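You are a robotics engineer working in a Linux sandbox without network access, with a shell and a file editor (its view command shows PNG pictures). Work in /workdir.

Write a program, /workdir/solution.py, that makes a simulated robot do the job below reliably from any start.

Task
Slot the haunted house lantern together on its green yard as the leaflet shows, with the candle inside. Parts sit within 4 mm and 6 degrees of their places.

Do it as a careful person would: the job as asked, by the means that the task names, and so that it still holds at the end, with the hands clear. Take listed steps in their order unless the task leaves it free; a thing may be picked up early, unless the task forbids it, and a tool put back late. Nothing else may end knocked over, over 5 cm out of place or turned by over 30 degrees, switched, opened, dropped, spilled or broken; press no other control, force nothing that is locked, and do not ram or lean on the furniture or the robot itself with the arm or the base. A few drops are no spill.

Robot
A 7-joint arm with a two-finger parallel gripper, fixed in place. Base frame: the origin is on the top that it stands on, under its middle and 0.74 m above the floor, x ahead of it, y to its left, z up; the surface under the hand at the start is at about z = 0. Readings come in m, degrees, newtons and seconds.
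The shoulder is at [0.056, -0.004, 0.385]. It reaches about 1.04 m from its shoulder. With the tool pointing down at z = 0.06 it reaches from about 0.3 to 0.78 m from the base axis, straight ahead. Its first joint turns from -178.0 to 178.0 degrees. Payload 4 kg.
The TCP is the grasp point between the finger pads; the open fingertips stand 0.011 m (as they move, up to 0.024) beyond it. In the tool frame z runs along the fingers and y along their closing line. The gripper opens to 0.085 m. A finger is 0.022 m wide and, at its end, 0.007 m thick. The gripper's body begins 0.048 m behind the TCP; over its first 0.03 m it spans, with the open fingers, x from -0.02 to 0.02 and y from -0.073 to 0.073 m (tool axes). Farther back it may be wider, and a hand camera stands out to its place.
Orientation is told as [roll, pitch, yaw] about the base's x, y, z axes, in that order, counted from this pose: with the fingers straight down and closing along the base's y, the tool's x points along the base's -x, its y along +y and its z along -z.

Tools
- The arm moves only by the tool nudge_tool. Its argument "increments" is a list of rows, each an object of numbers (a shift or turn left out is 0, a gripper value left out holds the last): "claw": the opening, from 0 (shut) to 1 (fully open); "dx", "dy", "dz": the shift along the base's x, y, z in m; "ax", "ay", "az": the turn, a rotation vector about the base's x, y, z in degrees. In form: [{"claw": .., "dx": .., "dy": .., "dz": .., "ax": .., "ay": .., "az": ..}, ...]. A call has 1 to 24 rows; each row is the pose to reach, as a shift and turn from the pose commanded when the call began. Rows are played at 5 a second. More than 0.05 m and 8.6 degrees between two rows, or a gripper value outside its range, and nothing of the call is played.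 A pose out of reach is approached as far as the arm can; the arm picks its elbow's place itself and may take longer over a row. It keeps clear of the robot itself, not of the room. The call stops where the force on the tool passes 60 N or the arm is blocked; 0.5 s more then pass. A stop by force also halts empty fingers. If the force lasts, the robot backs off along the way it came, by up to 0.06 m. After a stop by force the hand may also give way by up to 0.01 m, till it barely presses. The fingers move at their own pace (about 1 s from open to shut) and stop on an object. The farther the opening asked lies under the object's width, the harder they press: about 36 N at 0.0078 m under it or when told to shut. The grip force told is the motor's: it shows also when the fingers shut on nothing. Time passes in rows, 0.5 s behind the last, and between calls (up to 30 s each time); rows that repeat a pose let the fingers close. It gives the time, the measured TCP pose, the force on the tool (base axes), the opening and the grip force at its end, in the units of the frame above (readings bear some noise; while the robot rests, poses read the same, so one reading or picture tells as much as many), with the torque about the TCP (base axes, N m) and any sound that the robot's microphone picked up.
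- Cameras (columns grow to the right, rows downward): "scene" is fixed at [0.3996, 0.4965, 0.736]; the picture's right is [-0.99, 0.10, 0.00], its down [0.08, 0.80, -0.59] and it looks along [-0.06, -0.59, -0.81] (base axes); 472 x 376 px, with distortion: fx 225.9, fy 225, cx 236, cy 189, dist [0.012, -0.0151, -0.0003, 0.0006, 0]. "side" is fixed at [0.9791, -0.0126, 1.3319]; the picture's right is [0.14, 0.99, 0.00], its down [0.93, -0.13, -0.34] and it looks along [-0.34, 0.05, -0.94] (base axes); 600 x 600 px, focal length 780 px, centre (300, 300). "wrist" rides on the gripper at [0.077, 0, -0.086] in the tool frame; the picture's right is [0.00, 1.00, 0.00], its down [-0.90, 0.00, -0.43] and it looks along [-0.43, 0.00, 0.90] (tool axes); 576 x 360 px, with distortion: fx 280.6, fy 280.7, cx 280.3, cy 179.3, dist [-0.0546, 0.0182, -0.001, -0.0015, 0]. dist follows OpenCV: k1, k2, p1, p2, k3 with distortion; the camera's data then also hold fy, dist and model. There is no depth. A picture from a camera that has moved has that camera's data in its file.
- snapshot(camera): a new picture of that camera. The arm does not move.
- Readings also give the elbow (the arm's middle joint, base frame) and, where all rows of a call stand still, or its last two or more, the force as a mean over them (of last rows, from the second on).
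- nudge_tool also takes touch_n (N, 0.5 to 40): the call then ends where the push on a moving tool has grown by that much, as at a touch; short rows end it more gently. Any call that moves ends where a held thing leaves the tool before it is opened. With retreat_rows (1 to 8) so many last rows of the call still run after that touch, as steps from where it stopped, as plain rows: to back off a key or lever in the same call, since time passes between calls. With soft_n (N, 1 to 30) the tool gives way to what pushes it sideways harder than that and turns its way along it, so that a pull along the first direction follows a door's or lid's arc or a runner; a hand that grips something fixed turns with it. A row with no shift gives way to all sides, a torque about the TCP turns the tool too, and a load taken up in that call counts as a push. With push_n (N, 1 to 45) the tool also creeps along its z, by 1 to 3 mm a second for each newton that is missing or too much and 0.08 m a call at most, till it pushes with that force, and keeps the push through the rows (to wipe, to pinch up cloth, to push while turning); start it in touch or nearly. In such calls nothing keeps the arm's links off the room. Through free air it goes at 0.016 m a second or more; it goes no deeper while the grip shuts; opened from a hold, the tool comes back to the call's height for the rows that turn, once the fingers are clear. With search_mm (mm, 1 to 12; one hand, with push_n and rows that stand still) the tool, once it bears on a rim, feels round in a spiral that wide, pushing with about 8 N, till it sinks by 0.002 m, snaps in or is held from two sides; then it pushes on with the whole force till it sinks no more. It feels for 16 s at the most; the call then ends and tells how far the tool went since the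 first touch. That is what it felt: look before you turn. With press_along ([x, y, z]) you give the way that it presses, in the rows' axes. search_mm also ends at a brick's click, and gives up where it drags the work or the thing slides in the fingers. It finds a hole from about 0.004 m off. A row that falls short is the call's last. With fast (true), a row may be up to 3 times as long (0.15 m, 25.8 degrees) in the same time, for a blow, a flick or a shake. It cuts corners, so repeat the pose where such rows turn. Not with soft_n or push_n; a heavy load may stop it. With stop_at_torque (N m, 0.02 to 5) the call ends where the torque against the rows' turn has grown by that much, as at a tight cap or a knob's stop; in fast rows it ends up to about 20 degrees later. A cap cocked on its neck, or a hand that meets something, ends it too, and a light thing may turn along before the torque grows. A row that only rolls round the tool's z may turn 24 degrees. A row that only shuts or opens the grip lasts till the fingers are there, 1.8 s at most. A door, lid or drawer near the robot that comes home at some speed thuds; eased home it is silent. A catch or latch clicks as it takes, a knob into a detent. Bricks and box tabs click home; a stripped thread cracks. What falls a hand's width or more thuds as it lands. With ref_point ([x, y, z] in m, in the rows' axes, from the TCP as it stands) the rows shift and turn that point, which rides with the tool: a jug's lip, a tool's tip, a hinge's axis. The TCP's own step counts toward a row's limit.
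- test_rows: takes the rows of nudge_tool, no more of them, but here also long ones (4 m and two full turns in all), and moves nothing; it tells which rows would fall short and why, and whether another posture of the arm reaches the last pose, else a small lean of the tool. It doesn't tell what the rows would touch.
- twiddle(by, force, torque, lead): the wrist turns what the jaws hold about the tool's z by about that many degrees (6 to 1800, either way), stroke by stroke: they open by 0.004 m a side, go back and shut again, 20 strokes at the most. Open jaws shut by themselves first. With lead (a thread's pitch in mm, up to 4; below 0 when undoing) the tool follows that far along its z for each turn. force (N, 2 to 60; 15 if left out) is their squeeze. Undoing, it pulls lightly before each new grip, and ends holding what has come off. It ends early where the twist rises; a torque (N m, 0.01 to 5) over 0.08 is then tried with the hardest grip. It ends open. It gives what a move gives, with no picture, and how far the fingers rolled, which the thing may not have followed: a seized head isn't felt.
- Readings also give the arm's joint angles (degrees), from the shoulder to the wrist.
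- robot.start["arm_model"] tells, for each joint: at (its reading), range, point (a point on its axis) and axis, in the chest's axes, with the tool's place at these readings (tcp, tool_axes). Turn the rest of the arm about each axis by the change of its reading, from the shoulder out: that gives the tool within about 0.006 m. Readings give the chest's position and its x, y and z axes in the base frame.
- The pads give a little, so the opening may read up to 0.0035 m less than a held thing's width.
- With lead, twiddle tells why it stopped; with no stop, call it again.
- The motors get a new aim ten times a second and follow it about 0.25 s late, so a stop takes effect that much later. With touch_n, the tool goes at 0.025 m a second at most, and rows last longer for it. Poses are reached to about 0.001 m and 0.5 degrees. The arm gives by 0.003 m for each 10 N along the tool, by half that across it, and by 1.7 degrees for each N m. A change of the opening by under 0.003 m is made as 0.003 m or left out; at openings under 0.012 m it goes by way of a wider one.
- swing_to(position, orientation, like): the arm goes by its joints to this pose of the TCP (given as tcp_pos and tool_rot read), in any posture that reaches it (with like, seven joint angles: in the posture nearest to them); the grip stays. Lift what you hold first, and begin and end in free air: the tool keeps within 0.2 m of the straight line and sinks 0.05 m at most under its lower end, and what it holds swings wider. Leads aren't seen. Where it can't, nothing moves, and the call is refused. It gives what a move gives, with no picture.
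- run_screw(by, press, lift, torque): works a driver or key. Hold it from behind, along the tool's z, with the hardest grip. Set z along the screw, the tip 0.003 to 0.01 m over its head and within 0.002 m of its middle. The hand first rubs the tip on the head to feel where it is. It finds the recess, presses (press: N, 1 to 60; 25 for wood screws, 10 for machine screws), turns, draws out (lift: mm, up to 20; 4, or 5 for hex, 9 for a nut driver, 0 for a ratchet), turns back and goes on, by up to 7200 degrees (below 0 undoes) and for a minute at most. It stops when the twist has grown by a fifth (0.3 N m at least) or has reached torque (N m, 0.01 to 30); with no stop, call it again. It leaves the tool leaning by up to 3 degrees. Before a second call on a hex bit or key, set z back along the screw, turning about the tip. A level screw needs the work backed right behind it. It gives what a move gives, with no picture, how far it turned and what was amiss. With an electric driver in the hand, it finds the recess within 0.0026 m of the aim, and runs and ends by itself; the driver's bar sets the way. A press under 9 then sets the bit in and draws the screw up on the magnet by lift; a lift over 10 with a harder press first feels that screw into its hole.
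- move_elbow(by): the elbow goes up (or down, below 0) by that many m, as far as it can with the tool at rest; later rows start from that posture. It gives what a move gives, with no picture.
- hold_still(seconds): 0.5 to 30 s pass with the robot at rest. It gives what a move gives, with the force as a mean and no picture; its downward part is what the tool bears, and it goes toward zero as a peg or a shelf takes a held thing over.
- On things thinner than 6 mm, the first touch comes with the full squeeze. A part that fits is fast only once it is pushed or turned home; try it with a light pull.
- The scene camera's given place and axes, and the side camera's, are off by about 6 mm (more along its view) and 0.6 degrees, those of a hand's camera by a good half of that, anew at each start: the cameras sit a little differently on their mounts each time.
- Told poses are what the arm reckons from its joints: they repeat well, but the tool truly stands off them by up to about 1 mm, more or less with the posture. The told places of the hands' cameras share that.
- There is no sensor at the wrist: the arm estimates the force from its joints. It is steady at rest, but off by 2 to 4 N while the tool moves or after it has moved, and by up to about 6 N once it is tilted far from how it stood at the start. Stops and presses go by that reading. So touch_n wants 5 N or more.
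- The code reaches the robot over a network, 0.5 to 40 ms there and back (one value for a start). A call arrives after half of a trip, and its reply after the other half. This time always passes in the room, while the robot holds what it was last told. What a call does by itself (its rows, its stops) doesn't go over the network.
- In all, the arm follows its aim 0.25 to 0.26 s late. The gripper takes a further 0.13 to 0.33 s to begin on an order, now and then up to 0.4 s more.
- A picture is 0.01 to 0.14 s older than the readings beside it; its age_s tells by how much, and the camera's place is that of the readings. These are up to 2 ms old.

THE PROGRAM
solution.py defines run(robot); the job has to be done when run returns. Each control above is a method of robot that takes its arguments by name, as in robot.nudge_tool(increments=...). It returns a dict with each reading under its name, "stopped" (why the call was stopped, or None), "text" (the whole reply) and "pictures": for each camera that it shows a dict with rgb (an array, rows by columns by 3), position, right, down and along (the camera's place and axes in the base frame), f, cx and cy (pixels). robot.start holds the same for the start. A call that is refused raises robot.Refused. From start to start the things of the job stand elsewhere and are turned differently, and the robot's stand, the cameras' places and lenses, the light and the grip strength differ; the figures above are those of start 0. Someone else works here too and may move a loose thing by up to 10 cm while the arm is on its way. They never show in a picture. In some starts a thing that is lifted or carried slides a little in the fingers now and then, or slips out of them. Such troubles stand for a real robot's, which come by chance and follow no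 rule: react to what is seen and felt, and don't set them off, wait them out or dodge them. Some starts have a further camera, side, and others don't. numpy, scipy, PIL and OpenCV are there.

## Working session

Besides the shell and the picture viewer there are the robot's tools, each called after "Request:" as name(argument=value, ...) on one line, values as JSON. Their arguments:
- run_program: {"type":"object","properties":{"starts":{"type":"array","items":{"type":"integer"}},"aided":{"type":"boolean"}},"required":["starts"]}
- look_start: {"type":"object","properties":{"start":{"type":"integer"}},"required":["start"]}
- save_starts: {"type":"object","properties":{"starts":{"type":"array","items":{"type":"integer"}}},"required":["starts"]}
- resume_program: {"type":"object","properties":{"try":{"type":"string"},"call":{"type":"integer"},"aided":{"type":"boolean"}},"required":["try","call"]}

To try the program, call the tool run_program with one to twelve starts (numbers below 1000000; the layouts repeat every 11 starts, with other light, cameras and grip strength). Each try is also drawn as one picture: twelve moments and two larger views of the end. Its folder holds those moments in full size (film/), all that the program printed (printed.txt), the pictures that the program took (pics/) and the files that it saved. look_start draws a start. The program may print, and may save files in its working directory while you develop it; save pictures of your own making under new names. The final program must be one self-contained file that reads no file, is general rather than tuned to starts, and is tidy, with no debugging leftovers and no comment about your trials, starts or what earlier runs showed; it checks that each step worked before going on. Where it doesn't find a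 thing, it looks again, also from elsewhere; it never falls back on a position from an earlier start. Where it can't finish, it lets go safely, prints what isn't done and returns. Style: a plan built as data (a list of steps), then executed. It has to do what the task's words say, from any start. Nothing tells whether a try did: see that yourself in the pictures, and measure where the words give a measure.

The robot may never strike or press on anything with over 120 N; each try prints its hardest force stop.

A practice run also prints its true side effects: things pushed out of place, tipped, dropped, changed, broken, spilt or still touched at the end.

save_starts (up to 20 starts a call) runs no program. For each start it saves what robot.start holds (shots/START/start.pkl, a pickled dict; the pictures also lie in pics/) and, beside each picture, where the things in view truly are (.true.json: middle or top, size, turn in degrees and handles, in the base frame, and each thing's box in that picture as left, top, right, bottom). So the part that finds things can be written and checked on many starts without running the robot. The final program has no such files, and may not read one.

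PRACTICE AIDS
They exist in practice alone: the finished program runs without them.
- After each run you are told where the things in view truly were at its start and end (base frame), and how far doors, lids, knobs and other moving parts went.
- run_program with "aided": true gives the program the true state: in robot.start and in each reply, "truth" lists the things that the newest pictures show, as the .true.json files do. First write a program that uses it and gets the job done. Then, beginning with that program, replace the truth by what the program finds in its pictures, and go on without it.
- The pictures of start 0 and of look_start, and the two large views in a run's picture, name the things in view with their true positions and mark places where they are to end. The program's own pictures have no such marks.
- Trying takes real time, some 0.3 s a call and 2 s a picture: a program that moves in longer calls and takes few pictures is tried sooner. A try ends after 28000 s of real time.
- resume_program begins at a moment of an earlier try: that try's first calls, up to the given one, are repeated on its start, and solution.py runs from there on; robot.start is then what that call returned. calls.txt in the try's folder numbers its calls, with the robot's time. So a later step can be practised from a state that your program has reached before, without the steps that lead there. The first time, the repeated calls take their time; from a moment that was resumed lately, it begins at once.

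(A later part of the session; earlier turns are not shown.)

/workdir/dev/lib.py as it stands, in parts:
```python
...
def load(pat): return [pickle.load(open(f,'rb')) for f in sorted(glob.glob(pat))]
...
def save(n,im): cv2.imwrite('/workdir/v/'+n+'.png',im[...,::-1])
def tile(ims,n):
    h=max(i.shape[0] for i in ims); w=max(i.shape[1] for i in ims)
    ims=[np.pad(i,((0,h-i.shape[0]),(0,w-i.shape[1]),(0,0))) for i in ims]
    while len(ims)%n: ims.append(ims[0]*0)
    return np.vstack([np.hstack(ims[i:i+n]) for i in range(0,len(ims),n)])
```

```bash
cd /workdir; cat src/p3_vision.py; cat dev/lib.py dev/t1.py dev/base.py
```

```text
# ---------------------------------------------------------------- pictures

DIRECTIONS = 8
Outline = namedtuple("Outline", "points pixels normals lines")


def told_pose(picture):
    pose = np.eye(4)
    pose[:3, :3] = Rotation.from_matrix(np.array([picture[k] for k in ("right", "down", "along")]).T).as_matrix()
    pose[:3, 3] = 1000 * np.asarray(picture["position"])
    return pose


def sample(image, pixels, how=cv2.INTER_LINEAR):
    """The image's values at a two-dimensional array of pixels; zero outside it."""
    return cv2.remap(image, np.ascontiguousarray(pixels, np.float32), None, how)


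def ramp(value, low, high):
    return np.clip((value - low) / (high - low), 0, 1)


class View:
    """A picture with the camera that took it and, for the hand camera, the hand that stands in it."""

    def __init__(self, picture, mount=None, tool=None, opening=0):
        self.focal = np.array([picture["f"], picture.get("fy", picture["f"])])
        self.centre = np.array([picture["cx"], picture["cy"]])
        self.lens = np.asarray(picture.get("dist", np.zeros(5)), float)
        self.mount, self.tool, self.told = mount, tool, told_pose(picture)
        self.hand = None if tool is None else Body("hand", hand_shape(int(round(opening))), tool)
        rgb = np.asarray(picture["rgb"], np.float32)[..., :3]
        self.size = np.array(rgb.shape[1::-1])
        self.rgb = self.balanced(rgb)
        channels = self.rgb @ np.float32([[0.33, 0.7, -0.35], [0.34, -0.7, -0.35], [0.33, 0.0, 0.7]])
        smooth = cv2.GaussianBlur(channels, (0, 0), 0.6)
        self.slope = [cv2.Scharr(smooth, cv2.CV_32F, *order, scale=1 / 32) for order in ((1, 0), (0, 1))]
        self.grain = max(float(np.percentile(np.linalg.norm(self.slope[0], axis=2), 40)), 0.3)

    @staticmethod
    def balanced(rgb):
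        """The picture with its greys made neutral and of a set brightness."""
        flat, gain = cv2.blur(rgb, (5, 5))[::4, ::4].reshape(-1, 3), np.ones(3)
        flat = flat[flat.mean(1) > 0.3 * np.percentile(flat.mean(1), 90)]
        level = np.percentile(flat.mean(1), 80)
        for spread in (0.25, 0.12):
            greys = flat[np.ptp(flat * gain, axis=1) < spread * (flat * gain).max(1)]
            if len(greys) > 200:
                gain = np.median(greys, 0).mean() / np.median(greys, 0)
        return (rgb * gain * 120 / max(level, 10)).astype(np.float32)

    @property
    def camera(self):
        return self.told if self.tool is None else self.tool @ self.mount.pose

    def project(self, points):
        local = carry(inv(self.camera), points)
        x, y = np.moveaxis(np.clip(local[..., :2] / np.maximum(local[..., 2:], 1e-3), -1.6, 1.6), -1, 0)
        k1, k2, p1, p2, k3 = self.lens
        r2 = x * x + y * y
        gain = 1 + r2 * (k1 + r2 * (k2 + r2 * k3))
        bent = [x * gain + 2 * p1 * x * y + p2 * (r2 + 2 * x * x), y * gain + p1 * (r2 + 2 * y * y) + 2 * p2 * x * y]
        return np.where(local[..., 2:] > 5, np.stack(bent, -1) * self.focal + self.centre, -99)

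    def shows(self, points, bodies=(), fingers=1.5):
        """Which points lie in the picture, hidden neither by the hand nor by the bodies."""
        pixels, eye = self.project(points), self.camera[:3, 3]
        seen = ((pixels > 4) & (pixels < self.size - 5)).all(1)
        for body, margin in [(body, -0.4) for body in bodies] + ([(self.hand, fingers)] if self.hand else []):
            back = inv(body.pose)
            seen[seen] = ~body.shape.hides(carry(back, eye), carry(back, points[seen]), margin)
        return seen

    def outline(self, group, bodies, fingers=1.5):
        """The points on the group's edges that this picture should show."""
        rows = np.vstack([body.shape.edges @ body.pose[:3, :3].T + np.outer([1, 0, 0, 0], body.pose[:3, 3])
                          for body in group])
        rays = unit(self.camera[:3, 3] - rows[:, 0])
        one, other = ((rows[:, i] * rays).sum(1) for i in (2, 3))
        bend = (rows[:, 2] * rows[:, 3]).sum(1)
        crease = (np.minimum(one, other) > 0.2) & ((bend < 0.6) | (bend > 0.99999))
        rows = rows[((one * other < 0) | crease) & (np.abs((rows[:, 1] * rays).sum(1)) < 0.985)]
        rows = rows[self.shows(rows[:, 0], bodies, fingers)]
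        pixels = self.project(rows[:, 0])
        along = unit(self.project(rows[:, 0] + 0.2 * rows[:, 1]) - pixels)
        return Outline(rows[:, 0], pixels, along[:, ::-1] * (1, -1), rows[:, 1])

    def rates(self, points, frame):
        """How the points' pixels move for each part of a twist of the frame that they ride on."""
        steps = [frame @ twisted(0.05 * axis) @ inv(frame) for axis in np.eye(6)]
        return np.stack([self.project(carry(step, points)) - self.project(points) for step in steps], -1) / 0.05

    def strength(self, contrast):
        return ramp(contrast, 1.6 * self.grain, 3 * self.grain + 3)

    def edge_maps(self):
        """For each direction of a normal, how surely each pixel lies on such an edge."""
        maps = []
        for angle in np.arange(DIRECTIONS) * np.pi / DIRECTIONS:
            c, s = np.float32(np.cos(angle)), np.float32(np.sin(angle))
            across = np.linalg.norm(c * self.slope[0] + s * self.slope[1], axis=2)
            along = np.linalg.norm(c * self.slope[1] - s * self.slope[0], axis=2)
            peak = across / np.maximum(cv2.dilate(across, np.ones((3, 3), np.uint8)), 1e-3)
            maps.append(self.strength(across - 0.7 * along) * ramp(peak, 0.45, 0.95))
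        return np.array(maps, np.float32)

    def measure(self, pixels, normals, reach):
        """For each pixel the offset, along its normal, of the likeliest edge within reach, and its strength."""
        steps = np.arange(-reach - 0.5, reach + 0.51, 0.25)
        spots = pixels[:, None] + normals[:, None] * steps[:, None]
        gx, gy = (sample(slope, spots, cv2.INTER_CUBIC) for slope in self.slope)
        nx, ny = normals.T[..., None, None]
        across, along = np.linalg.norm(gx * nx + gy * ny, axis=2), np.linalg.norm(gy * nx - gx * ny, axis=2)
        before, middle, after = across[:, :-4], across[:, 2:-2], across[:, 4:]
        peaks = (middle >= across[:, 1:-3]) & (middle >= across[:, 3:-1]) & (middle > np.maximum(before, after))
        contrast = np.where(peaks, np.maximum(middle - 0.7 * along[:, 2:-2], 0), 0)
        best = (np.sqrt(contrast) / (1 + (steps[2:-2] / reach) ** 2)).argmax(1)
        a, b, c, found = (values[np.arange(len(best)), best] for values in (before, middle, after, contrast))
        fine = np.clip(0.25 * (c - a) / np.maximum(2 * b - a - c, 1e-3), -0.25, 0.25)
        return steps[2:-2][best] + fine, self.strength(found)

    def support(self, group, bodies, fingers=1.5):
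        """The share of the group's outline that the picture bears out, and the number of points tried."""
        line = self.outline(group, bodies, fingers)
        if not len(line.points):
            return 0.0, 0
        offsets, strength = self.measure(line.pixels, line.normals, 1.5)
        return float(np.mean((strength > 0.25) & (np.abs(offsets) < 1.1))), len(offsets)


# ---------------------------------------------------------------- fitting shapes to pictures

def riders(body, bodies):
    return [other for other in bodies if other.rides_on(body)]


def direction_bins(normals):
    return np.round(np.arctan2(normals[..., 1], normals[..., 0]) / np.pi * DIRECTIONS).astype(int) % DIRECTIONS


def align(view, body, bodies, spans, pivot=np.eye(4), fingers=1.5):
    """Moves the body to its best match among the twists within the spans, tried about the pivot."""
    line = view.outline(riders(body, bodies), bodies, fingers)
    if len(line.points) < 8:
        return
    pick = np.unique(np.linspace(0, len(line.points) - 1, 400).astype(int))
    rates, bins = view.rates(line.points[pick], body.pose @ pivot), direction_bins(line.normals[pick])
    speed = np.sqrt(np.mean(np.einsum("ni,nik->nk", line.normals[pick], rates) ** 2, 0))
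    counts = np.where(np.array(spans) > 0, np.maximum(np.ceil(np.array(spans) * speed / 1.2), 1), 0)
    while np.prod(2 * counts + 1) > 20000:
        counts[counts.argmax()] -= 1
    grid = np.array(list(itertools.product(*(np.linspace(-s, s, 2 * int(n) + 1) for s, n in zip(spans, counts)))))
    scores = []
    for twists in np.array_split(grid, len(grid) // 2000 + 1):
        spots = np.round(line.pixels[pick] + np.einsum("nik,gk->gni", rates, twists)).astype(int)
        spots = np.clip(spots, 0, view.size - 1)
        scores.append(view.edge_maps[bins, spots[..., 1], spots[..., 0]].mean(1))
    cost = 0.02 * ((grid / np.maximum(spans, 1e-6)) ** 2).sum(1)
    body.pose = body.pose @ pivot @ twisted(grid[(np.concatenate(scores) - cost).argmax()]) @ inv(pivot)


def refine(views, body, bodies, leeway, prior=None, pivot=np.eye(4), fingers=1.5, mount=None,
           reaches=(3, 2, 1.5, 1.5)):
    """Fits the body's pose to the edges in the views, and the camera's mount with it if one is given.

    The leeway says how far each part of a twist about the pivot may be expected to stray from the prior pose.
    """
    prior = body.pose if prior is None else prior
    stiffness = 1 / np.r_[leeway, [10, 10, 20, 1, 1, 1] if mount else [1e-4] * 6] ** 2
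    first_mount = mount.pose if mount else None
    for reach in reaches:
        rates, offsets, weights = [np.zeros((0, 12))], [np.zeros(0)], [np.zeros(0)]
        for view in views:
            line = view.outline(riders(body, bodies), bodies, fingers)
            if not len(line.points):
                continue
            moves = [view.rates(line.points, body.pose @ pivot), -view.rates(line.points, view.camera)]
            offset, strength = view.measure(line.pixels, line.normals, reach)
            rates.append(np.einsum("ni,nik->nk", line.normals, np.concatenate(moves, -1)))
            offsets.append(offset)
            weights.append(strength)
        rates, offsets, weights = np.vstack(rates), np.concatenate(offsets), np.concatenate(weights)
        strayed = np.r_[twist_of(inv(prior @ pivot) @ body.pose @ pivot),
                        twist_of(inv(first_mount) @ mount.pose) if mount else np.zeros(6)]
        step = np.zeros(12)
        for scale in reach * np.array([0.7, 0.5, 0.35, 0.25]):
            weight = weights / (1 + ((offsets - rates @ step) / scale) ** 2) / 0.6 ** 2
            step = np.linalg.solve((rates.T * weight) @ rates + np.diag(stiffness),
                                   rates.T @ (weight * offsets) - stiffness * strayed)
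        body.pose = body.pose @ pivot @ twisted(step[:6]) @ inv(pivot)
        if mount:
            mount.pose = mount.pose @ twisted(step[6:])

import glob,pickle,sys,os,json,time
for _f in sorted(glob.glob('/workdir/src/p*.py')): exec(compile(open(_f).read(),_f,'exec'))
np.set_printoptions(suppress=True,linewidth=200,precision=2)
def load(pat): return [pickle.load(open(f,'rb')) for f in sorted(glob.glob(pat))]
def toolof(a):
    T=np.eye(4); T[:3,:3]=Rotation.from_euler('xyz',a['tool_rot'],degrees=True).as_matrix(); T=T@DOWN; T[:3,3]=1000*np.array(a['tcp_pos']); return T
def mkview(s,mount): return View(s['pic'],mount,toolof(s['arm']),1000*s['arm']['gripper_width'])
def draw(view,group,bodies,k=3,crop=None,fingers=1.5,gamma=0.7):
    im=cv2.resize(np.clip((np.maximum(view.rgb,0)/200)**gamma*255,0,255).astype(np.uint8),None,fx=k,fy=k,interpolation=cv2.INTER_CUBIC)
    L=view.outline(group,bodies,fingers)
    if len(L.points):
        o,s=view.measure(L.pixels,L.normals,1.5)
        for p,oo,ss in zip(L.pixels,o,s):
            c=(0,255,255) if ss>0.25 and abs(oo)<0.5 else (255,255,0) if ss>0.25 and abs(oo)<1.1 else (255,0,0)
            q=(p+0.5)*k-0.5; cv2.circle(im,(int(round(q[0])),int(round(q[1]))),1,c,-1)
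    if crop: im=im[crop[1]*k:crop[3]*k,crop[0]*k:crop[2]*k]
    return im
def save(n,im): cv2.imwrite('/workdir/v/'+n+'.png',im[...,::-1])
def tile(ims,n):
    h=max(i.shape[0] for i in ims); w=max(i.shape[1] for i in ims)
    ims=[np.pad(i,((0,h-i.shape[0]),(0,w-i.shape[1]),(0,0))) for i in ims]
    while len(ims)%n: ims.append(ims[0]*0)
    return np.vstack([np.hstack(ims[i:i+n]) for i in range(0,len(ims),n)])
from lib import *
S=load('../runs/003_start1/snap_*.pkl')
mount=Body('mount',None,inv(toolof(S[0]['arm']))@told_pose(S[0]['pic'])@at(-3,-1,-12))
V=[mkview(s,mount) for s in S]
yard=Body('yard',YARD,at(523,14,22,45)); bodies=[yard]
bs=[Body('parts board',BOARDS['parts board'],at(344,-181,20,48.2)),Body('fittings board',BOARDS['fittings board'],at(711,207,20,39.3))]
for b in bs:
    bodies.append(b)
    for k,x,y,tab in PACKING[b.name]: bodies.append(Body(k,KINDS[k].shape,at(x,y,0 if tab else KINDS[k].sink),b))
t=time.time()
refine(V[:8],yard,bodies,[20,20,1,.3,.3,10],mount=mount,reaches=(5,3,2,1.5,1.5)); print(time.time()-t)
print(twist_of(yard.pose),twist_of(mount.pose),[round(v.grain,2) for v in V])
for b,vs in zip(bs,(V[8:15],V[15:])):
    refine(vs,b,bodies,[20,20,1,.3,.3,10]); print(twist_of(b.pose))
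    for v in vs:
        p=b.pose; b.pose=p@at(5,-7,0,3); t=time.time(); align(v,b,bodies,[10,10,0,0,0,5]); refine([v],b,bodies,[20,20,.5,.1,.1,10]); print('  ',twist_of(inv(p)@b.pose),v.support(riders(b,bodies),bodies),round(time.time()-t,2)); b.pose=p
    for c in riders(b,bodies)[1:]:
        p=c.pose; refine(vs,c,bodies,[5,5,2,.1,.1,2]); print(c.name,twist_of(inv(p)@c.pose),[round(v.support([c],bodies)[0],2) for v in vs]); c.pose=p
pickle.dump((mount.pose,yard.pose,[b.pose for b in bs]),open('s1.pkl','wb'))
save('s',tile([draw(V[i],bodies,bodies,3,c) for i,c in ((1,(100,30,420,300)),(12,(150,50,420,320)),(15,(150,40,420,290)),(18,(140,50,420,300)))],2))
import numpy as np, pickle, time
from scipy.spatial.transform import Rotation as Rot
R0=np.diag([-1.,1,-1])
def rpy2R(r): return Rot.from_euler('xyz',r,degrees=True).as_matrix()@R0
def R2rpy(R): return Rot.from_matrix(R@R0).as_euler('xyz',degrees=True)
def Rz(a): return Rot.from_euler('z',a,degrees=True).as_matrix()
def Ry(a): return Rot.from_euler('y',a,degrees=True).as_matrix()
def Rx(a): return Rot.from_euler('x',a,degrees=True).as_matrix()
class Arm:
    def __init__(s,robot):
        s.r=robot; s.last=robot.start; s.n=0; s.log=[]
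    @property
    def p(s): return np.array(s.last['tcp_pos'])
    @property
    def R(s): return rpy2R(s.last['tool_rot'])
    def rows(s,p,R,claw=None,step=0.045,ang=8):
        d=np.array(p)-s.p; w=Rot.from_matrix(R@s.R.T).as_rotvec(degrees=True)
        n=int(max(1,np.ceil(np.linalg.norm(d)/step),np.ceil(np.linalg.norm(w)/ang)))
        rows=[]
        for i in range(1,n+1):
            f=i/n
            r=dict(dx=d[0]*f,dy=d[1]*f,dz=d[2]*f,ax=w[0]*f,ay=w[1]*f,az=w[2]*f)
            if claw is not None: r['claw']=claw
            rows.append({k:float(v) for k,v in r.items()})
        return rows
    def go(s,p,R,claw=None,step=0.045,ang=8,**kw):
        for _ in range(4):
            rows=s.rows(p,R,claw,step,ang)
            t=time.time()
            s.last=s.r.nudge_tool(increments=rows[:24],**kw)
            if len(rows)<=24 or s.last['stopped']: break
        e=s.p-p
        print('go',np.round(p,4),np.round(R2rpy(R),1),'err',np.round(e*1000,1),np.round(Rot.from_matrix(s.R@R.T).as_rotvec(degrees=True),2),s.last['stopped'],'F',s.last['contact_force'],'q',s.last['joint angles'],'t',s.last['clock'],round(time.time()-t,1),list(s.last.get('pictures',{})))
        return s.last
    def snap(s,name,cam='wrist'):
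        t=time.time()
        r=s.r.snapshot(camera=cam)
        d={k:v for k,v in r.items() if k!='pictures'}
        d['pic']={k:r['pictures'][cam][k] for k in r['pictures'][cam]}
        d['arm']={k:v for k,v in s.last.items() if k not in('pictures','truth')}
        pickle.dump(d,open(f'snap_{s.n:03d}_{name}.pkl','wb')); s.n+=1
        print('snap',name,round(time.time()-t,1))
        return r
CAM=np.array([0.077,0,-0.086]); ALONG=np.array([-0.4313,0,0.9022])
def view(target,yaw,tilt,dist):
    """camera looks at target, heading yaw, tilt from vertical"""
    R=Rz(yaw)@Ry(25.5-tilt)@R0
    c=np.array(target)-R@ALONG*dist
    return c-R@CAM,R
class Kin:
    def __init__(s,start):
        m=start['arm_model']; c=np.array(start['chest position'])
        s.at=np.array(m['at']); s.rng=np.array(m['range']); s.pt=np.array(m['point'])+c
        s.ax=np.array(m['axis']); s.ax/=np.linalg.norm(s.ax,axis=1)[:,None]
        s.tcp=np.array(m['tcp'])+c; s.R=Rot.from_matrix(np.array(m['tool_axes']).T).as_matrix()
    def fk(s,q):
        Rs=Rot.from_rotvec(s.ax*np.radians(q-s.at)[:,None]).as_matrix()
        R=np.eye(3); t=np.zeros(3); P=[];A=[]
        for i in range(7):
            P.append(R@s.pt[i]+t); A.append(R@s.ax[i])
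            t=R@(s.pt[i]-Rs[i]@s.pt[i])+t; R=R@Rs[i]
        return R@s.tcp+t,R@s.R,np.array(P),np.array(A)
    def ik(s,p,R,q3=0.):
        w=p-R[:,2]*0.31; phi=np.degrees(np.arctan2(w[1],w[0]-0.06))
        psi=np.degrees(np.arctan2(-R[0,1],R[1,1]))
        q=np.array([phi,35,q3,85,0,60,(psi-phi)%360-180.])
        f=[0,1,3,4,5,6]
        for _ in range(40):
            t,Rt,P,A=s.fk(q)
            e=np.r_[p-t,0.3*Rot.from_matrix(R@Rt.T).as_rotvec()]
            if np.linalg.norm(e)<1e-4: break
            J=np.c_[np.cross(A,t-P),0.3*A].T[:,f]
            dq=np.degrees(J.T@np.linalg.solve(J@J.T+1e-4*np.eye(6),e))
            q[f]+=dq*min(1,20/np.abs(dq).max())
            q[3]=max(q[3],2)
        q[6]=(q[6]+180)%360-180
        m=np.minimum(q-s.rng[:,0],s.rng[:,1]-q).min()
        return q,(m if np.linalg.norm(e)<1e-3 else -100*np.linalg.norm(e)-10)
def swing(a,k,p,R):
    q,m=k.ik(np.array(p),R)
    t=time.time()
    if m<1:
        print('unreachable',np.round(p,3),np.round(R2rpy(R)),np.round(q),m); return False
    try:
        a.last=a.r.swing_to(position=[float(x) for x in p],orientation=[float(x) for x in R2rpy(R)],like=[float(x) for x in q])
    except a.r.Refused as e:
        print('refused',e); return False
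    print('swing',np.round(p,4),np.round(R2rpy(R),1),'err',np.round((a.p-p)*1000,1),np.round(Rot.from_matrix(a.R@R.T).as_rotvec(degrees=True),2),a.last['stopped'],'q',a.last['joint angles'],np.round(q),'t',a.last['clock'],round(time.time()-t,1))
    return True
def still(a,t=0.5):
    p,R=a.p,a.R
    a.last=a.r.hold_still(seconds=t)
    print('  still',np.round((a.p-p)*1000,1),np.round(Rot.from_matrix(a.R@R.T).as_rotvec(degrees=True),2),a.last['contact_force'])
```

View /workdir/start0/pics/000_scene.png

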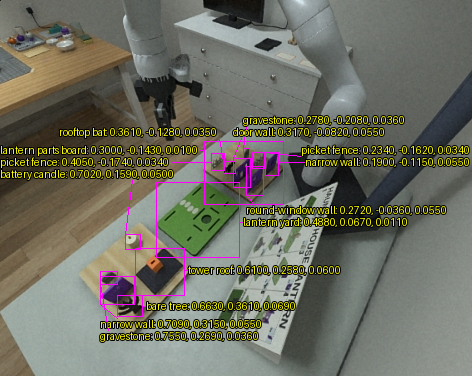

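View /workdir/start0/pics/000_side.png

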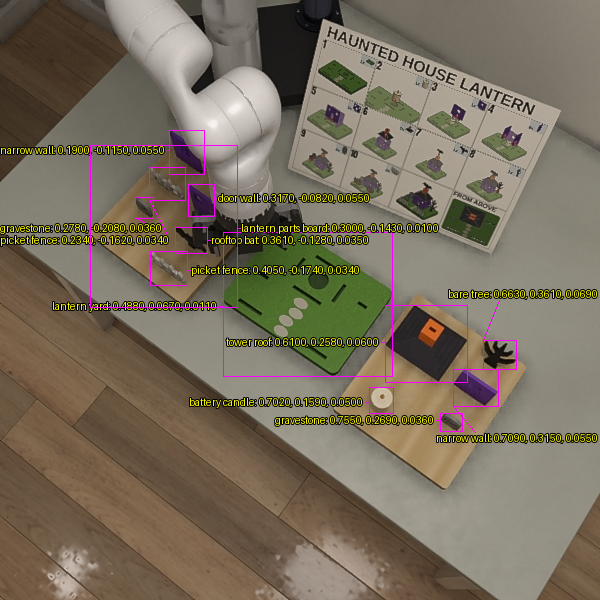

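```bash
cd /workdir; cat dev/lay2.py; cat solution.py | sed -n 95,200p; cat shots/1/pics/*side*.true.json | head -c 3500; ls shots/1 shots/1/pics; python3 -c "
import pickle
s=pickle.load(open('shots/1/start.pkl','rb'))
for k,v in s.items():
    if k!='pictures': print(k,':',str(v)[:1500])
print({k:(v if k!='rgb' else v.shape) for k,v in s['pictures']['wrist'].items()})
"
```

```text
BP={'round':(0,54.5,96.5,105),'narrowA':(0,-60.5,96.5,105),'door':(0,54.5,32.5,105),'bat':(0,54.5,-31.5,65),'graveA':(0,-60.5,-31.5,66),
    'fenceA':(0,-60.5,32.5,63),'fenceB':(0,54.5,-95.5,63),'narrowB':(1,59.3,30.5,105),'tree':(1,59.3,96.5,134),'graveB':(1,59.3,-34.5,66),'candle':(1,-55.3,-74.5,80),'roof':(1,-50.7,60.3,100)}
NM={'round':'round-window wall','narrow':'narrow wall','door':'door wall','bat':'rooftop bat','grave':'gravestone','fence':'picket fence','tree':'bare tree','candle':'battery candle','roof':'tower roof'}
def boards(truth):
    out=[]
    for b,nm in enumerate(('lantern parts board','lantern fittings board')):
        B=[t for t in truth if t['name']==nm][0]; A=[];C=[]
        for k,v in BP.items():
            if v[0]!=b: continue
            g=np.array(B['centre'])+Rz(B['yaw'])@[v[1]/1e3,v[2]/1e3,0]
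            c=min([t['centre'] for t in truth if t['name']==NM[k.rstrip('AB')]],key=lambda c:np.linalg.norm((c-g)[:2]))
            A.append(complex(v[1],v[2])/1e3); C.append(complex(c[0],c[1]))
        A=np.array(A);C=np.array(C); ang=np.angle(((C-C.mean())*np.conj(A-A.mean())).sum()); o=C.mean()-A.mean()*np.exp(1j*ang)
        out.append((np.array([o.real,o.imag,0]),np.degrees(ang)))
    return out
def claw(a,c,n=1):
    a.last=a.r.nudge_tool(increments=[{'claw':c}]*n)
    print('claw',c,a.last['gripper_width'],a.last['gripper_force'],a.last['contact_force'],a.last['wrist_torque'],a.last['tcp_pos'],a.last['tool_rot'],a.last['clock'])
    'fenceA':(0,-60.5,32.5,63),'fenceB':(0,54.5,-95.5,63),'narrowB':(1,59.3,30.5,105),'tree':(1,59.3,96.5,134),'graveB':(1,59.3,-34.5,66),'candle':(1,-55.3,-74.5,80),'roof':(1,-50.7,60.3,100)}
NM={'round':'round-window wall','narrow':'narrow wall','door':'door wall','bat':'rooftop bat','grave':'gravestone','fence':'picket fence','tree':'bare tree','candle':'battery candle','roof':'tower roof'}
def boards(truth):
    out=[]
    for b,nm in enumerate(('lantern parts board','lantern fittings board')):
        B=[t for t in truth if t['name']==nm][0]; A=[];C=[]
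        for k,v in BP.items():
            if v[0]!=b: continue
            g=np.array(B['centre'])+Rz(B['yaw'])@[v[1]/1e3,v[2]/1e3,0]
            c=min([t['centre'] for t in truth if t['name']==NM[k.rstrip('AB')]],key=lambda c:np.linalg.norm((c-g)[:2]))
            A.append(complex(v[1],v[2])/1e3); C.append(complex(c[0],c[1]))
        A=np.array(A);C=np.array(C); ang=np.angle(((C-C.mean())*np.conj(A-A.mean())).sum()); o=C.mean()-A.mean()*np.exp(1j*ang)
        out.append((np.array([o.real,o.imag,0]),np.degrees(ang)))
    return out
def claw(a,c,n=1):
    a.last=a.r.nudge_tool(increments=[{'claw':c}]*n)
    print('claw',c,a.last['gripper_width'],a.last['gripper_force'],a.last['contact_force'],a.last['wrist_torque'],a.last['tcp_pos'],a.last['tool_rot'],a.last['clock'])
def run(robot):
    a=Arm(robot); k=Kin(robot.start)
    B=boards(robot.start['truth'])
    sc=robot.start['pictures']['scene']
    Rs=Rot.from_matrix(np.array([np.cross(sc['along'],sc['down']),sc['along'],sc['down']]).T).as_matrix()
    def shot(name,tg,yaw,tilt,d):
        p,R=view(tg,yaw,tilt,d)
        if k.ik(p,R)[1]<1: print('skip',name,yaw,tilt); return
        if a.p[2]<0.23: a.go([a.p[0],a.p[1],0.23],a.R)
        if not swing(a,k,np.r_[p[:2],max(0.23,p[2])],R): return
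        a.go(p,R); still(a); a.snap(name)
    # hand
    c=sc['position']+sc['along']*0.36+sc['down']*0.1
    for cl,Rv in ((1,Rs@Rz(90)),(0.1,Rs@Rz(90)),(0.1,Rs@Rz(180))):
        claw(a,cl)
        if swing(a,k,c,Rv): still(a); a.snap('hand','scene')
    claw(a,1)
    Y=np.array([0.5236,0.0145,0]); RY=Rz(45.27)
    def carry(name,depth,slot,top2,show=False):
        b,x,y,top=BP[name]; o,yaw=B[b]; op=0.4 if name not in('roof','candle') else 0.75
        p=o+Rz(yaw)@[x/1e3,y/1e3,top/1e3-depth]; R=Rz(yaw)@R0
        if a.p[2]<0.2: a.go([a.p[0],a.p[1],0.24],a.R)
        up=np.r_[p[:2],0.24]
        if name=='tree': up[:2]-=0.03
        swing(a,k,up,R); claw(a,op)
        a.go(p+[0,0,0.04],R); a.go(p,R,step=0.01); claw(a,0)
        a.go(p+[0,0,0.03],R,step=0.01); a.go(up,R)
        if show:
            for dist,Rv in ((0.2,Rs@Rz(180)),(0.2,Rs@Rz(90)),(0.22,Rs@Rx(25)@Rz(180))):
                c=sc['position']+sc['along']*dist-Rv[:,2]*(top/1e3-depth-0.025)
                if swing(a,k,c,Rv): still(a); a.snap(name+'_show','scene')
            swing(a,k,up,R)
        if slot is not None:
            p=Y+RY@[slot[0]/1e3,slot[1]/1e3,top2/1e3-depth]; R=RY@R0
            swing(a,k,np.r_[p[:2],0.26],R)
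        a.go(p+[0,0,0.025],R); a.go(p-[0,0,0.003],R,step=0.004,touch_n=10)
        claw(a,op); a.go(p+[0,0,0.05],R,step=0.02)
    def faces(name,c,yaw):
        for y in (90,-90):
            shot(name,c,yaw+y,55,0.19)
    carry('roof',0.002,None,0,True)
    carry('candle',0.02,None,0,True)
    claw(a,1)
    o,yaw=B[1]
    shot('roof',o+Rz(yaw)@[-0.05,0.06,0.05],yaw,55,0.22)
    shot('roof',o+Rz(yaw)@[-0.05,0.06,0.05],yaw-90,55,0.22)
    shot('tree',o+Rz(yaw)@[0.059,0.096,0.07],yaw-90,55,0.2)
    carry('door',0.004,(0,-1),107); claw(a,1)
    shot('door',Y+RY@[0,0,0.06],135,55,0.2)
    o,yaw=B[0]
    shot('walls',o+Rz(yaw)@[0,0.096,0.06],yaw+90,45,0.24)
    shot('bat',o+Rz(yaw)@[0.054,-0.031,0.04],yaw+90,45,0.18)
    shot('fence',o+Rz(yaw)@[0.054,-0.095,0.04],yaw+90,55,0.18)
    shot('grave',o+Rz(yaw)@[-0.06,-0.031,0.04],yaw+90,55,0.18)
    # servo test with a tracked aim
    p0=Y+[0,0,0.25]; R=Rz(225)@R0
    a.go([a.p[0],a.p[1],0.25],a.R); swing(a,k,p0,R); aim=p0.copy()
    rng=np.random.default_rng(0)
    for i in range(14):
        d=rng.normal(size=3)*(0.015 if i<6 else 0.0006)
        d=np.clip(d,-0.025,0.025); aim+=d
        a.last=robot.nudge_tool(increments=[dict(dx=d[0],dy=d[1],dz=d[2])]*(1 if i%2 else 3))
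        print('T',np.round(d*1000,1),np.round((a.p-aim)*1000,1),np.round(Rot.from_matrix(a.R@R.T).as_rotvec(degrees=True),2))
{"time_s": 0.0, "things": [{"name": "lantern yard", "centre": [0.523, 0.014, 0.011], "size": [0.25, 0.19, 0.022], "yaw": 45.0, "tilt": 0, "foot_top_z": [0.0, 0.022], "box": [248, 282, 374, 381]}, {"name": "round-window wall", "centre": [0.309, -0.076, 0.055], "size": [0.096, 0.006, 0.1], "yaw": 48.0, "tilt": 0, "foot_top_z": [0.005, 0.105], "box": [191, 260, 242, 282]}, {"name": "narrow wall", "centre": [0.232, -0.162, 0.055], "size": [0.064, 0.006, 0.1], "yaw": 48.0, "tilt": 0, "foot_top_z": [0.005, 0.105], "box": [144, 257, 184, 278]}, {"name": "narrow wall", "centre": [0.738, 0.268, 0.055], "size": [0.064, 0.006, 0.1], "yaw": 39.0, "tilt": 0, "foot_top_z": [0.005, 0.105], "box": [454, 318, 499, 340]}, {"name": "door wall", "centre": [0.356, -0.119, 0.055], "size": [0.096, 0.006, 0.1], "yaw": 48.0, "tilt": 0, "foot_top_z": [0.005, 0.105], "box": [186, 288, 238, 309]}, {"name": "rooftop bat", "centre": [0.404, -0.161, 0.035], "size": [0.072, 0.006, 0.06], "yaw": 48.0, "tilt": 0, "foot_top_z": [0.005, 0.065], "box": [193, 326, 228, 336]}, {"name": "bare tree", "centre": [0.696, 0.319, 0.069], "size": [0.058, 0.006, 0.129], "yaw": 39.0, "tilt": 0, "foot_top_z": [0.005, 0.134], "box": [466, 285, 498, 310]}, {"name": "gravestone", "centre": [0.779, 0.218, 0.036], "size": [0.034, 0.006, 0.061], "yaw": 39.0, "tilt": 0, "foot_top_z": [0.005, 0.066], "box": [458, 357, 479, 368]}, {"name": "gravestone", "centre": [0.327, -0.247, 0.036], "size": [0.034, 0.006, 0.061], "yaw": 48.0, "tilt": 0, "foot_top_z": [0.005, 0.066], "box": [147, 322, 167, 333]}, {"name": "picket fence", "centre": [0.28, -0.204, 0.034], "size": [0.078, 0.006, 0.058], "yaw": 48.0, "tilt":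 0, "foot_top_z": [0.005, 0.063], "box": [143, 293, 182, 305]}, {"name": "picket fence", "centre": [0.452, -0.204, 0.034], "size": [0.078, 0.006, 0.058], "yaw": 48.0, "tilt": 0, "foot_top_z": [0.005, 0.063], "box": [186, 356, 227, 367]}, {"name": "battery candle", "centre": [0.716, 0.114, 0.05], "size": [0.036, 0.036, 0.06], "yaw": 39.0, "tilt": 0, "foot_top_z": [0.02, 0.08], "box": [399, 358, 421, 380]}, {"name": "tower roof", "centre": [0.634, 0.222, 0.06], "size": [0.112, 0.094, 0.08], "yaw": 39.0, "tilt": 0, "foot_top_z": [0.02, 0.1], "box": [391, 286, 449, 336]}, {"name": "lantern leaflet", "centre": [0.289, 0.238, 0.133], "size": [0.42, 0.193, 0.265], "yaw": 35.0, "tilt": 0, "foot_top_z": [0.0, 0.265], "box": [229, 82, 446, 262]}, {"name": "lantern fittings board", "centre": [0.711, 0.207, 0.01], "size": [0.229, 0.259, 0.02], "yaw": 39.0, "tilt": 0, "foot_top_z": [0.0, 0.02], "box": [374, 278, 498, 417]}, {"name": "lantern parts board", "centre": [0.344, -0.181, 0.01], "size": [0.229, 0.259, 0.02], "yaw": 48.0, "tilt": 0, "foot_top_z": [0.0, 0.02], "box": [124, 263, 250, 384]}]}shots/1:
pics
start.pkl

shots/1/pics:
000_scene.json
000_scene.png
000_scene.true.json
000_side.json
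000_side.png
000_side.true.json
000_wrist.json
000_wrist.png
000_wrist.true.json
stopped : None
text : clock: 0.0
tcp_pos: [0.5136, 0.076, 0.3315]
tool_rot: [0.0, -0.1, 0.0]
contact_force: [0.0, 0.0, 0.0]
wrist_torque: [0.0, 0.0, 0.0]
gripper_width: 0.0853
gripper_force: 0.1
joint angles: [-26.5, 37.4, -61.2, 88.4, 33.6, 74.2, 141.1]
elbow: [0.2808, -0.1201, 0.7229]
chest position: [-0.0001, 0.0, 0.385]
chest axes: [[1.0, 0.0, 0.0], [0.0, 1.0, 0.0], [0.0, 0.0, 1.0]]
clock : 0.0
tcp_pos : [0.5136, 0.076, 0.3315]
tool_rot : [0.0, -0.1, 0.0]
contact_force : [0.0, 0.0, 0.0]
wrist_torque : [0.0, 0.0, 0.0]
gripper_width : 0.0853
gripper_force : 0.1
joint angles : [-26.5, 37.4, -61.2, 88.4, 33.6, 74.2, 141.1]
elbow : [0.2808, -0.1201, 0.7229]
chest position : [-0.0001, 0.0, 0.385]
chest axes : [[1.0, 0.0, 0.0], [0.0, 1.0, 0.0], [0.0, 0.0, 1.0]]
arm_model : {'at': [-26.5, 37.35, -61.18, 88.44, 33.55, 74.21, 141.06], 'range': [[-175.0, 175.0], [-126.0, 126.0], [-175.0, 175.0], [2.0, 145.0], [-175.0, 175.0], [-117.0, 117.0], [-175.0, 175.0]], 'point': [[0.06, 0.0, -0.1283], [0.0576, -0.0048, 0.0], [0.169, -0.0675, 0.1673], [0.2806, -0.1197, 0.3379], [0.434, 0.0112, 0.2849], [0.5132, 0.0755, 0.2562], [0.5133, 0.0757, 0.0887]], 'axis': [[0.0, 0.0, 1.0], [0.4462, 0.8949, 0.0], [-0.543, 0.2707, -0.7949], [-0.4082, 0.7422, 0.5316], [-0.7484, -0.6055, 0.2707], [-0.6291, 0.7773, -0.0006], [-0.0016, -0.0005, 1.0]], 'slides': [False, False, False, False, False, False, False], 'tcp': [0.5135, 0.0758, -0.0533], 'tool_axes': [[-1.0, -0.0008, -0.0016], [-0.0008, 1.0, 0.0005], [0.0016, 0.0005, -1.0]]}
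{'position': array([0.4377, 0.075 , 0.4137]), 'right': array([-5.0e-04,  1.0e+00,  1.2e-03]), 'down': array([0.9009, 0.    , 0.4339]), 'along': array([ 0.4339,  0.0013, -0.9009]), 'f': 280.6, 'cx': 280.3, 'cy': 179.3, 'fy': 280.7, 'dist': array([-0.0546,  0.0182, -0.001 , -0.0015,  0.    ]), 'model': 'radial', 'age_s': 0.119, 'rgb': (360, 576, 3)}
```

```bash
cd /workdir; ls runs/004_start1/snap_* | xargs -n1 basename | tr '\n' ' '; ls runs/005_start1/snap_* | xargs -n1 basename | tr '\n' ' '; cat dev/sheet.py; cd dev; cat > t2.py <<'E'
from lib import *
fs=sorted(glob.glob('../runs/004_start1/snap_*held*.pkl'))
save('s',tile([pickle.load(open(f,'rb'))['pic']['rgb'] for f in fs],3))
E
python3 t2.py
```

```text
snap_000_round_over.pkl snap_001_round_at.pkl snap_002_round_shut.pkl snap_003_round_held.pkl snap_004_round_back.pkl snap_005_door_over.pkl snap_006_door_at.pkl snap_007_door_shut.pkl snap_008_door_held.pkl snap_009_door_back.pkl snap_010_narrowA_over.pkl snap_011_narrowA_at.pkl snap_012_narrowA_shut.pkl snap_013_narrowA_held.pkl snap_014_narrowA_back.pkl snap_015_bat_over.pkl snap_016_bat_at.pkl snap_017_bat_shut.pkl snap_018_bat_held.pkl snap_019_bat_show.pkl snap_020_bat_back.pkl snap_021_graveA_over.pkl snap_022_graveA_at.pkl snap_023_graveA_shut.pkl snap_024_graveA_held.pkl snap_025_graveA_show.pkl snap_026_graveA_back.pkl snap_027_fenceB_over.pkl snap_028_fenceB_at.pkl snap_029_fenceB_shut.pkl snap_030_fenceB_held.pkl snap_031_fenceB_show.pkl snap_032_fenceB_back.pkl snap_033_tree_over.pkl snap_034_tree_at.pkl snap_035_tree_shut.pkl snap_036_tree_held.pkl snap_037_tree_back.pkl snap_038_roof_over.pkl snap_039_roof_at.pkl snap_040_roof_shut.pkl snap_041_roof_held.pkl snap_042_roof_back.pkl snap_043_candle_over.pkl snap_044_candle_at.pkl snap_045_candle_shut.pkl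 snap_046_candle_held.pkl snap_047_candle_show.pkl snap_048_candle_back.pkl snap_000_hand.pkl snap_001_hand.pkl snap_002_hand.pkl snap_003_roof.pkl snap_004_roof.pkl snap_005_tree.pkl snap_006_door.pkl snap_007_walls.pkl snap_008_bat.pkl snap_009_fence.pkl snap_010_grave.pkl import sys,glob,pickle,numpy as np,cv2,os
def sheet(files,out,n=3,sc=1.0):
    ims=[]
    for f in files:
        im=pickle.load(open(f,'rb'))['pic']['rgb'][...,::-1].copy() if f.endswith('pkl') else cv2.imread(f)
        im=cv2.resize(im,(int(576*sc),int(360*sc)),interpolation=cv2.INTER_CUBIC if sc>1 else cv2.INTER_AREA)
        cv2.putText(im,os.path.basename(f)[:24],(3,14),0,0.5,(0,255,255)); ims.append(im)
    while len(ims)%n: ims.append(ims[0]*0)
    cv2.imwrite(out,np.vstack([np.hstack(ims[i:i+n]) for i in range(0,len(ims),n)]))
if __name__=='__main__':
    sheet(sys.argv[4:],'/workdir/v/'+sys.argv[1]+'.png',int(sys.argv[2]),float(sys.argv[3]))
```

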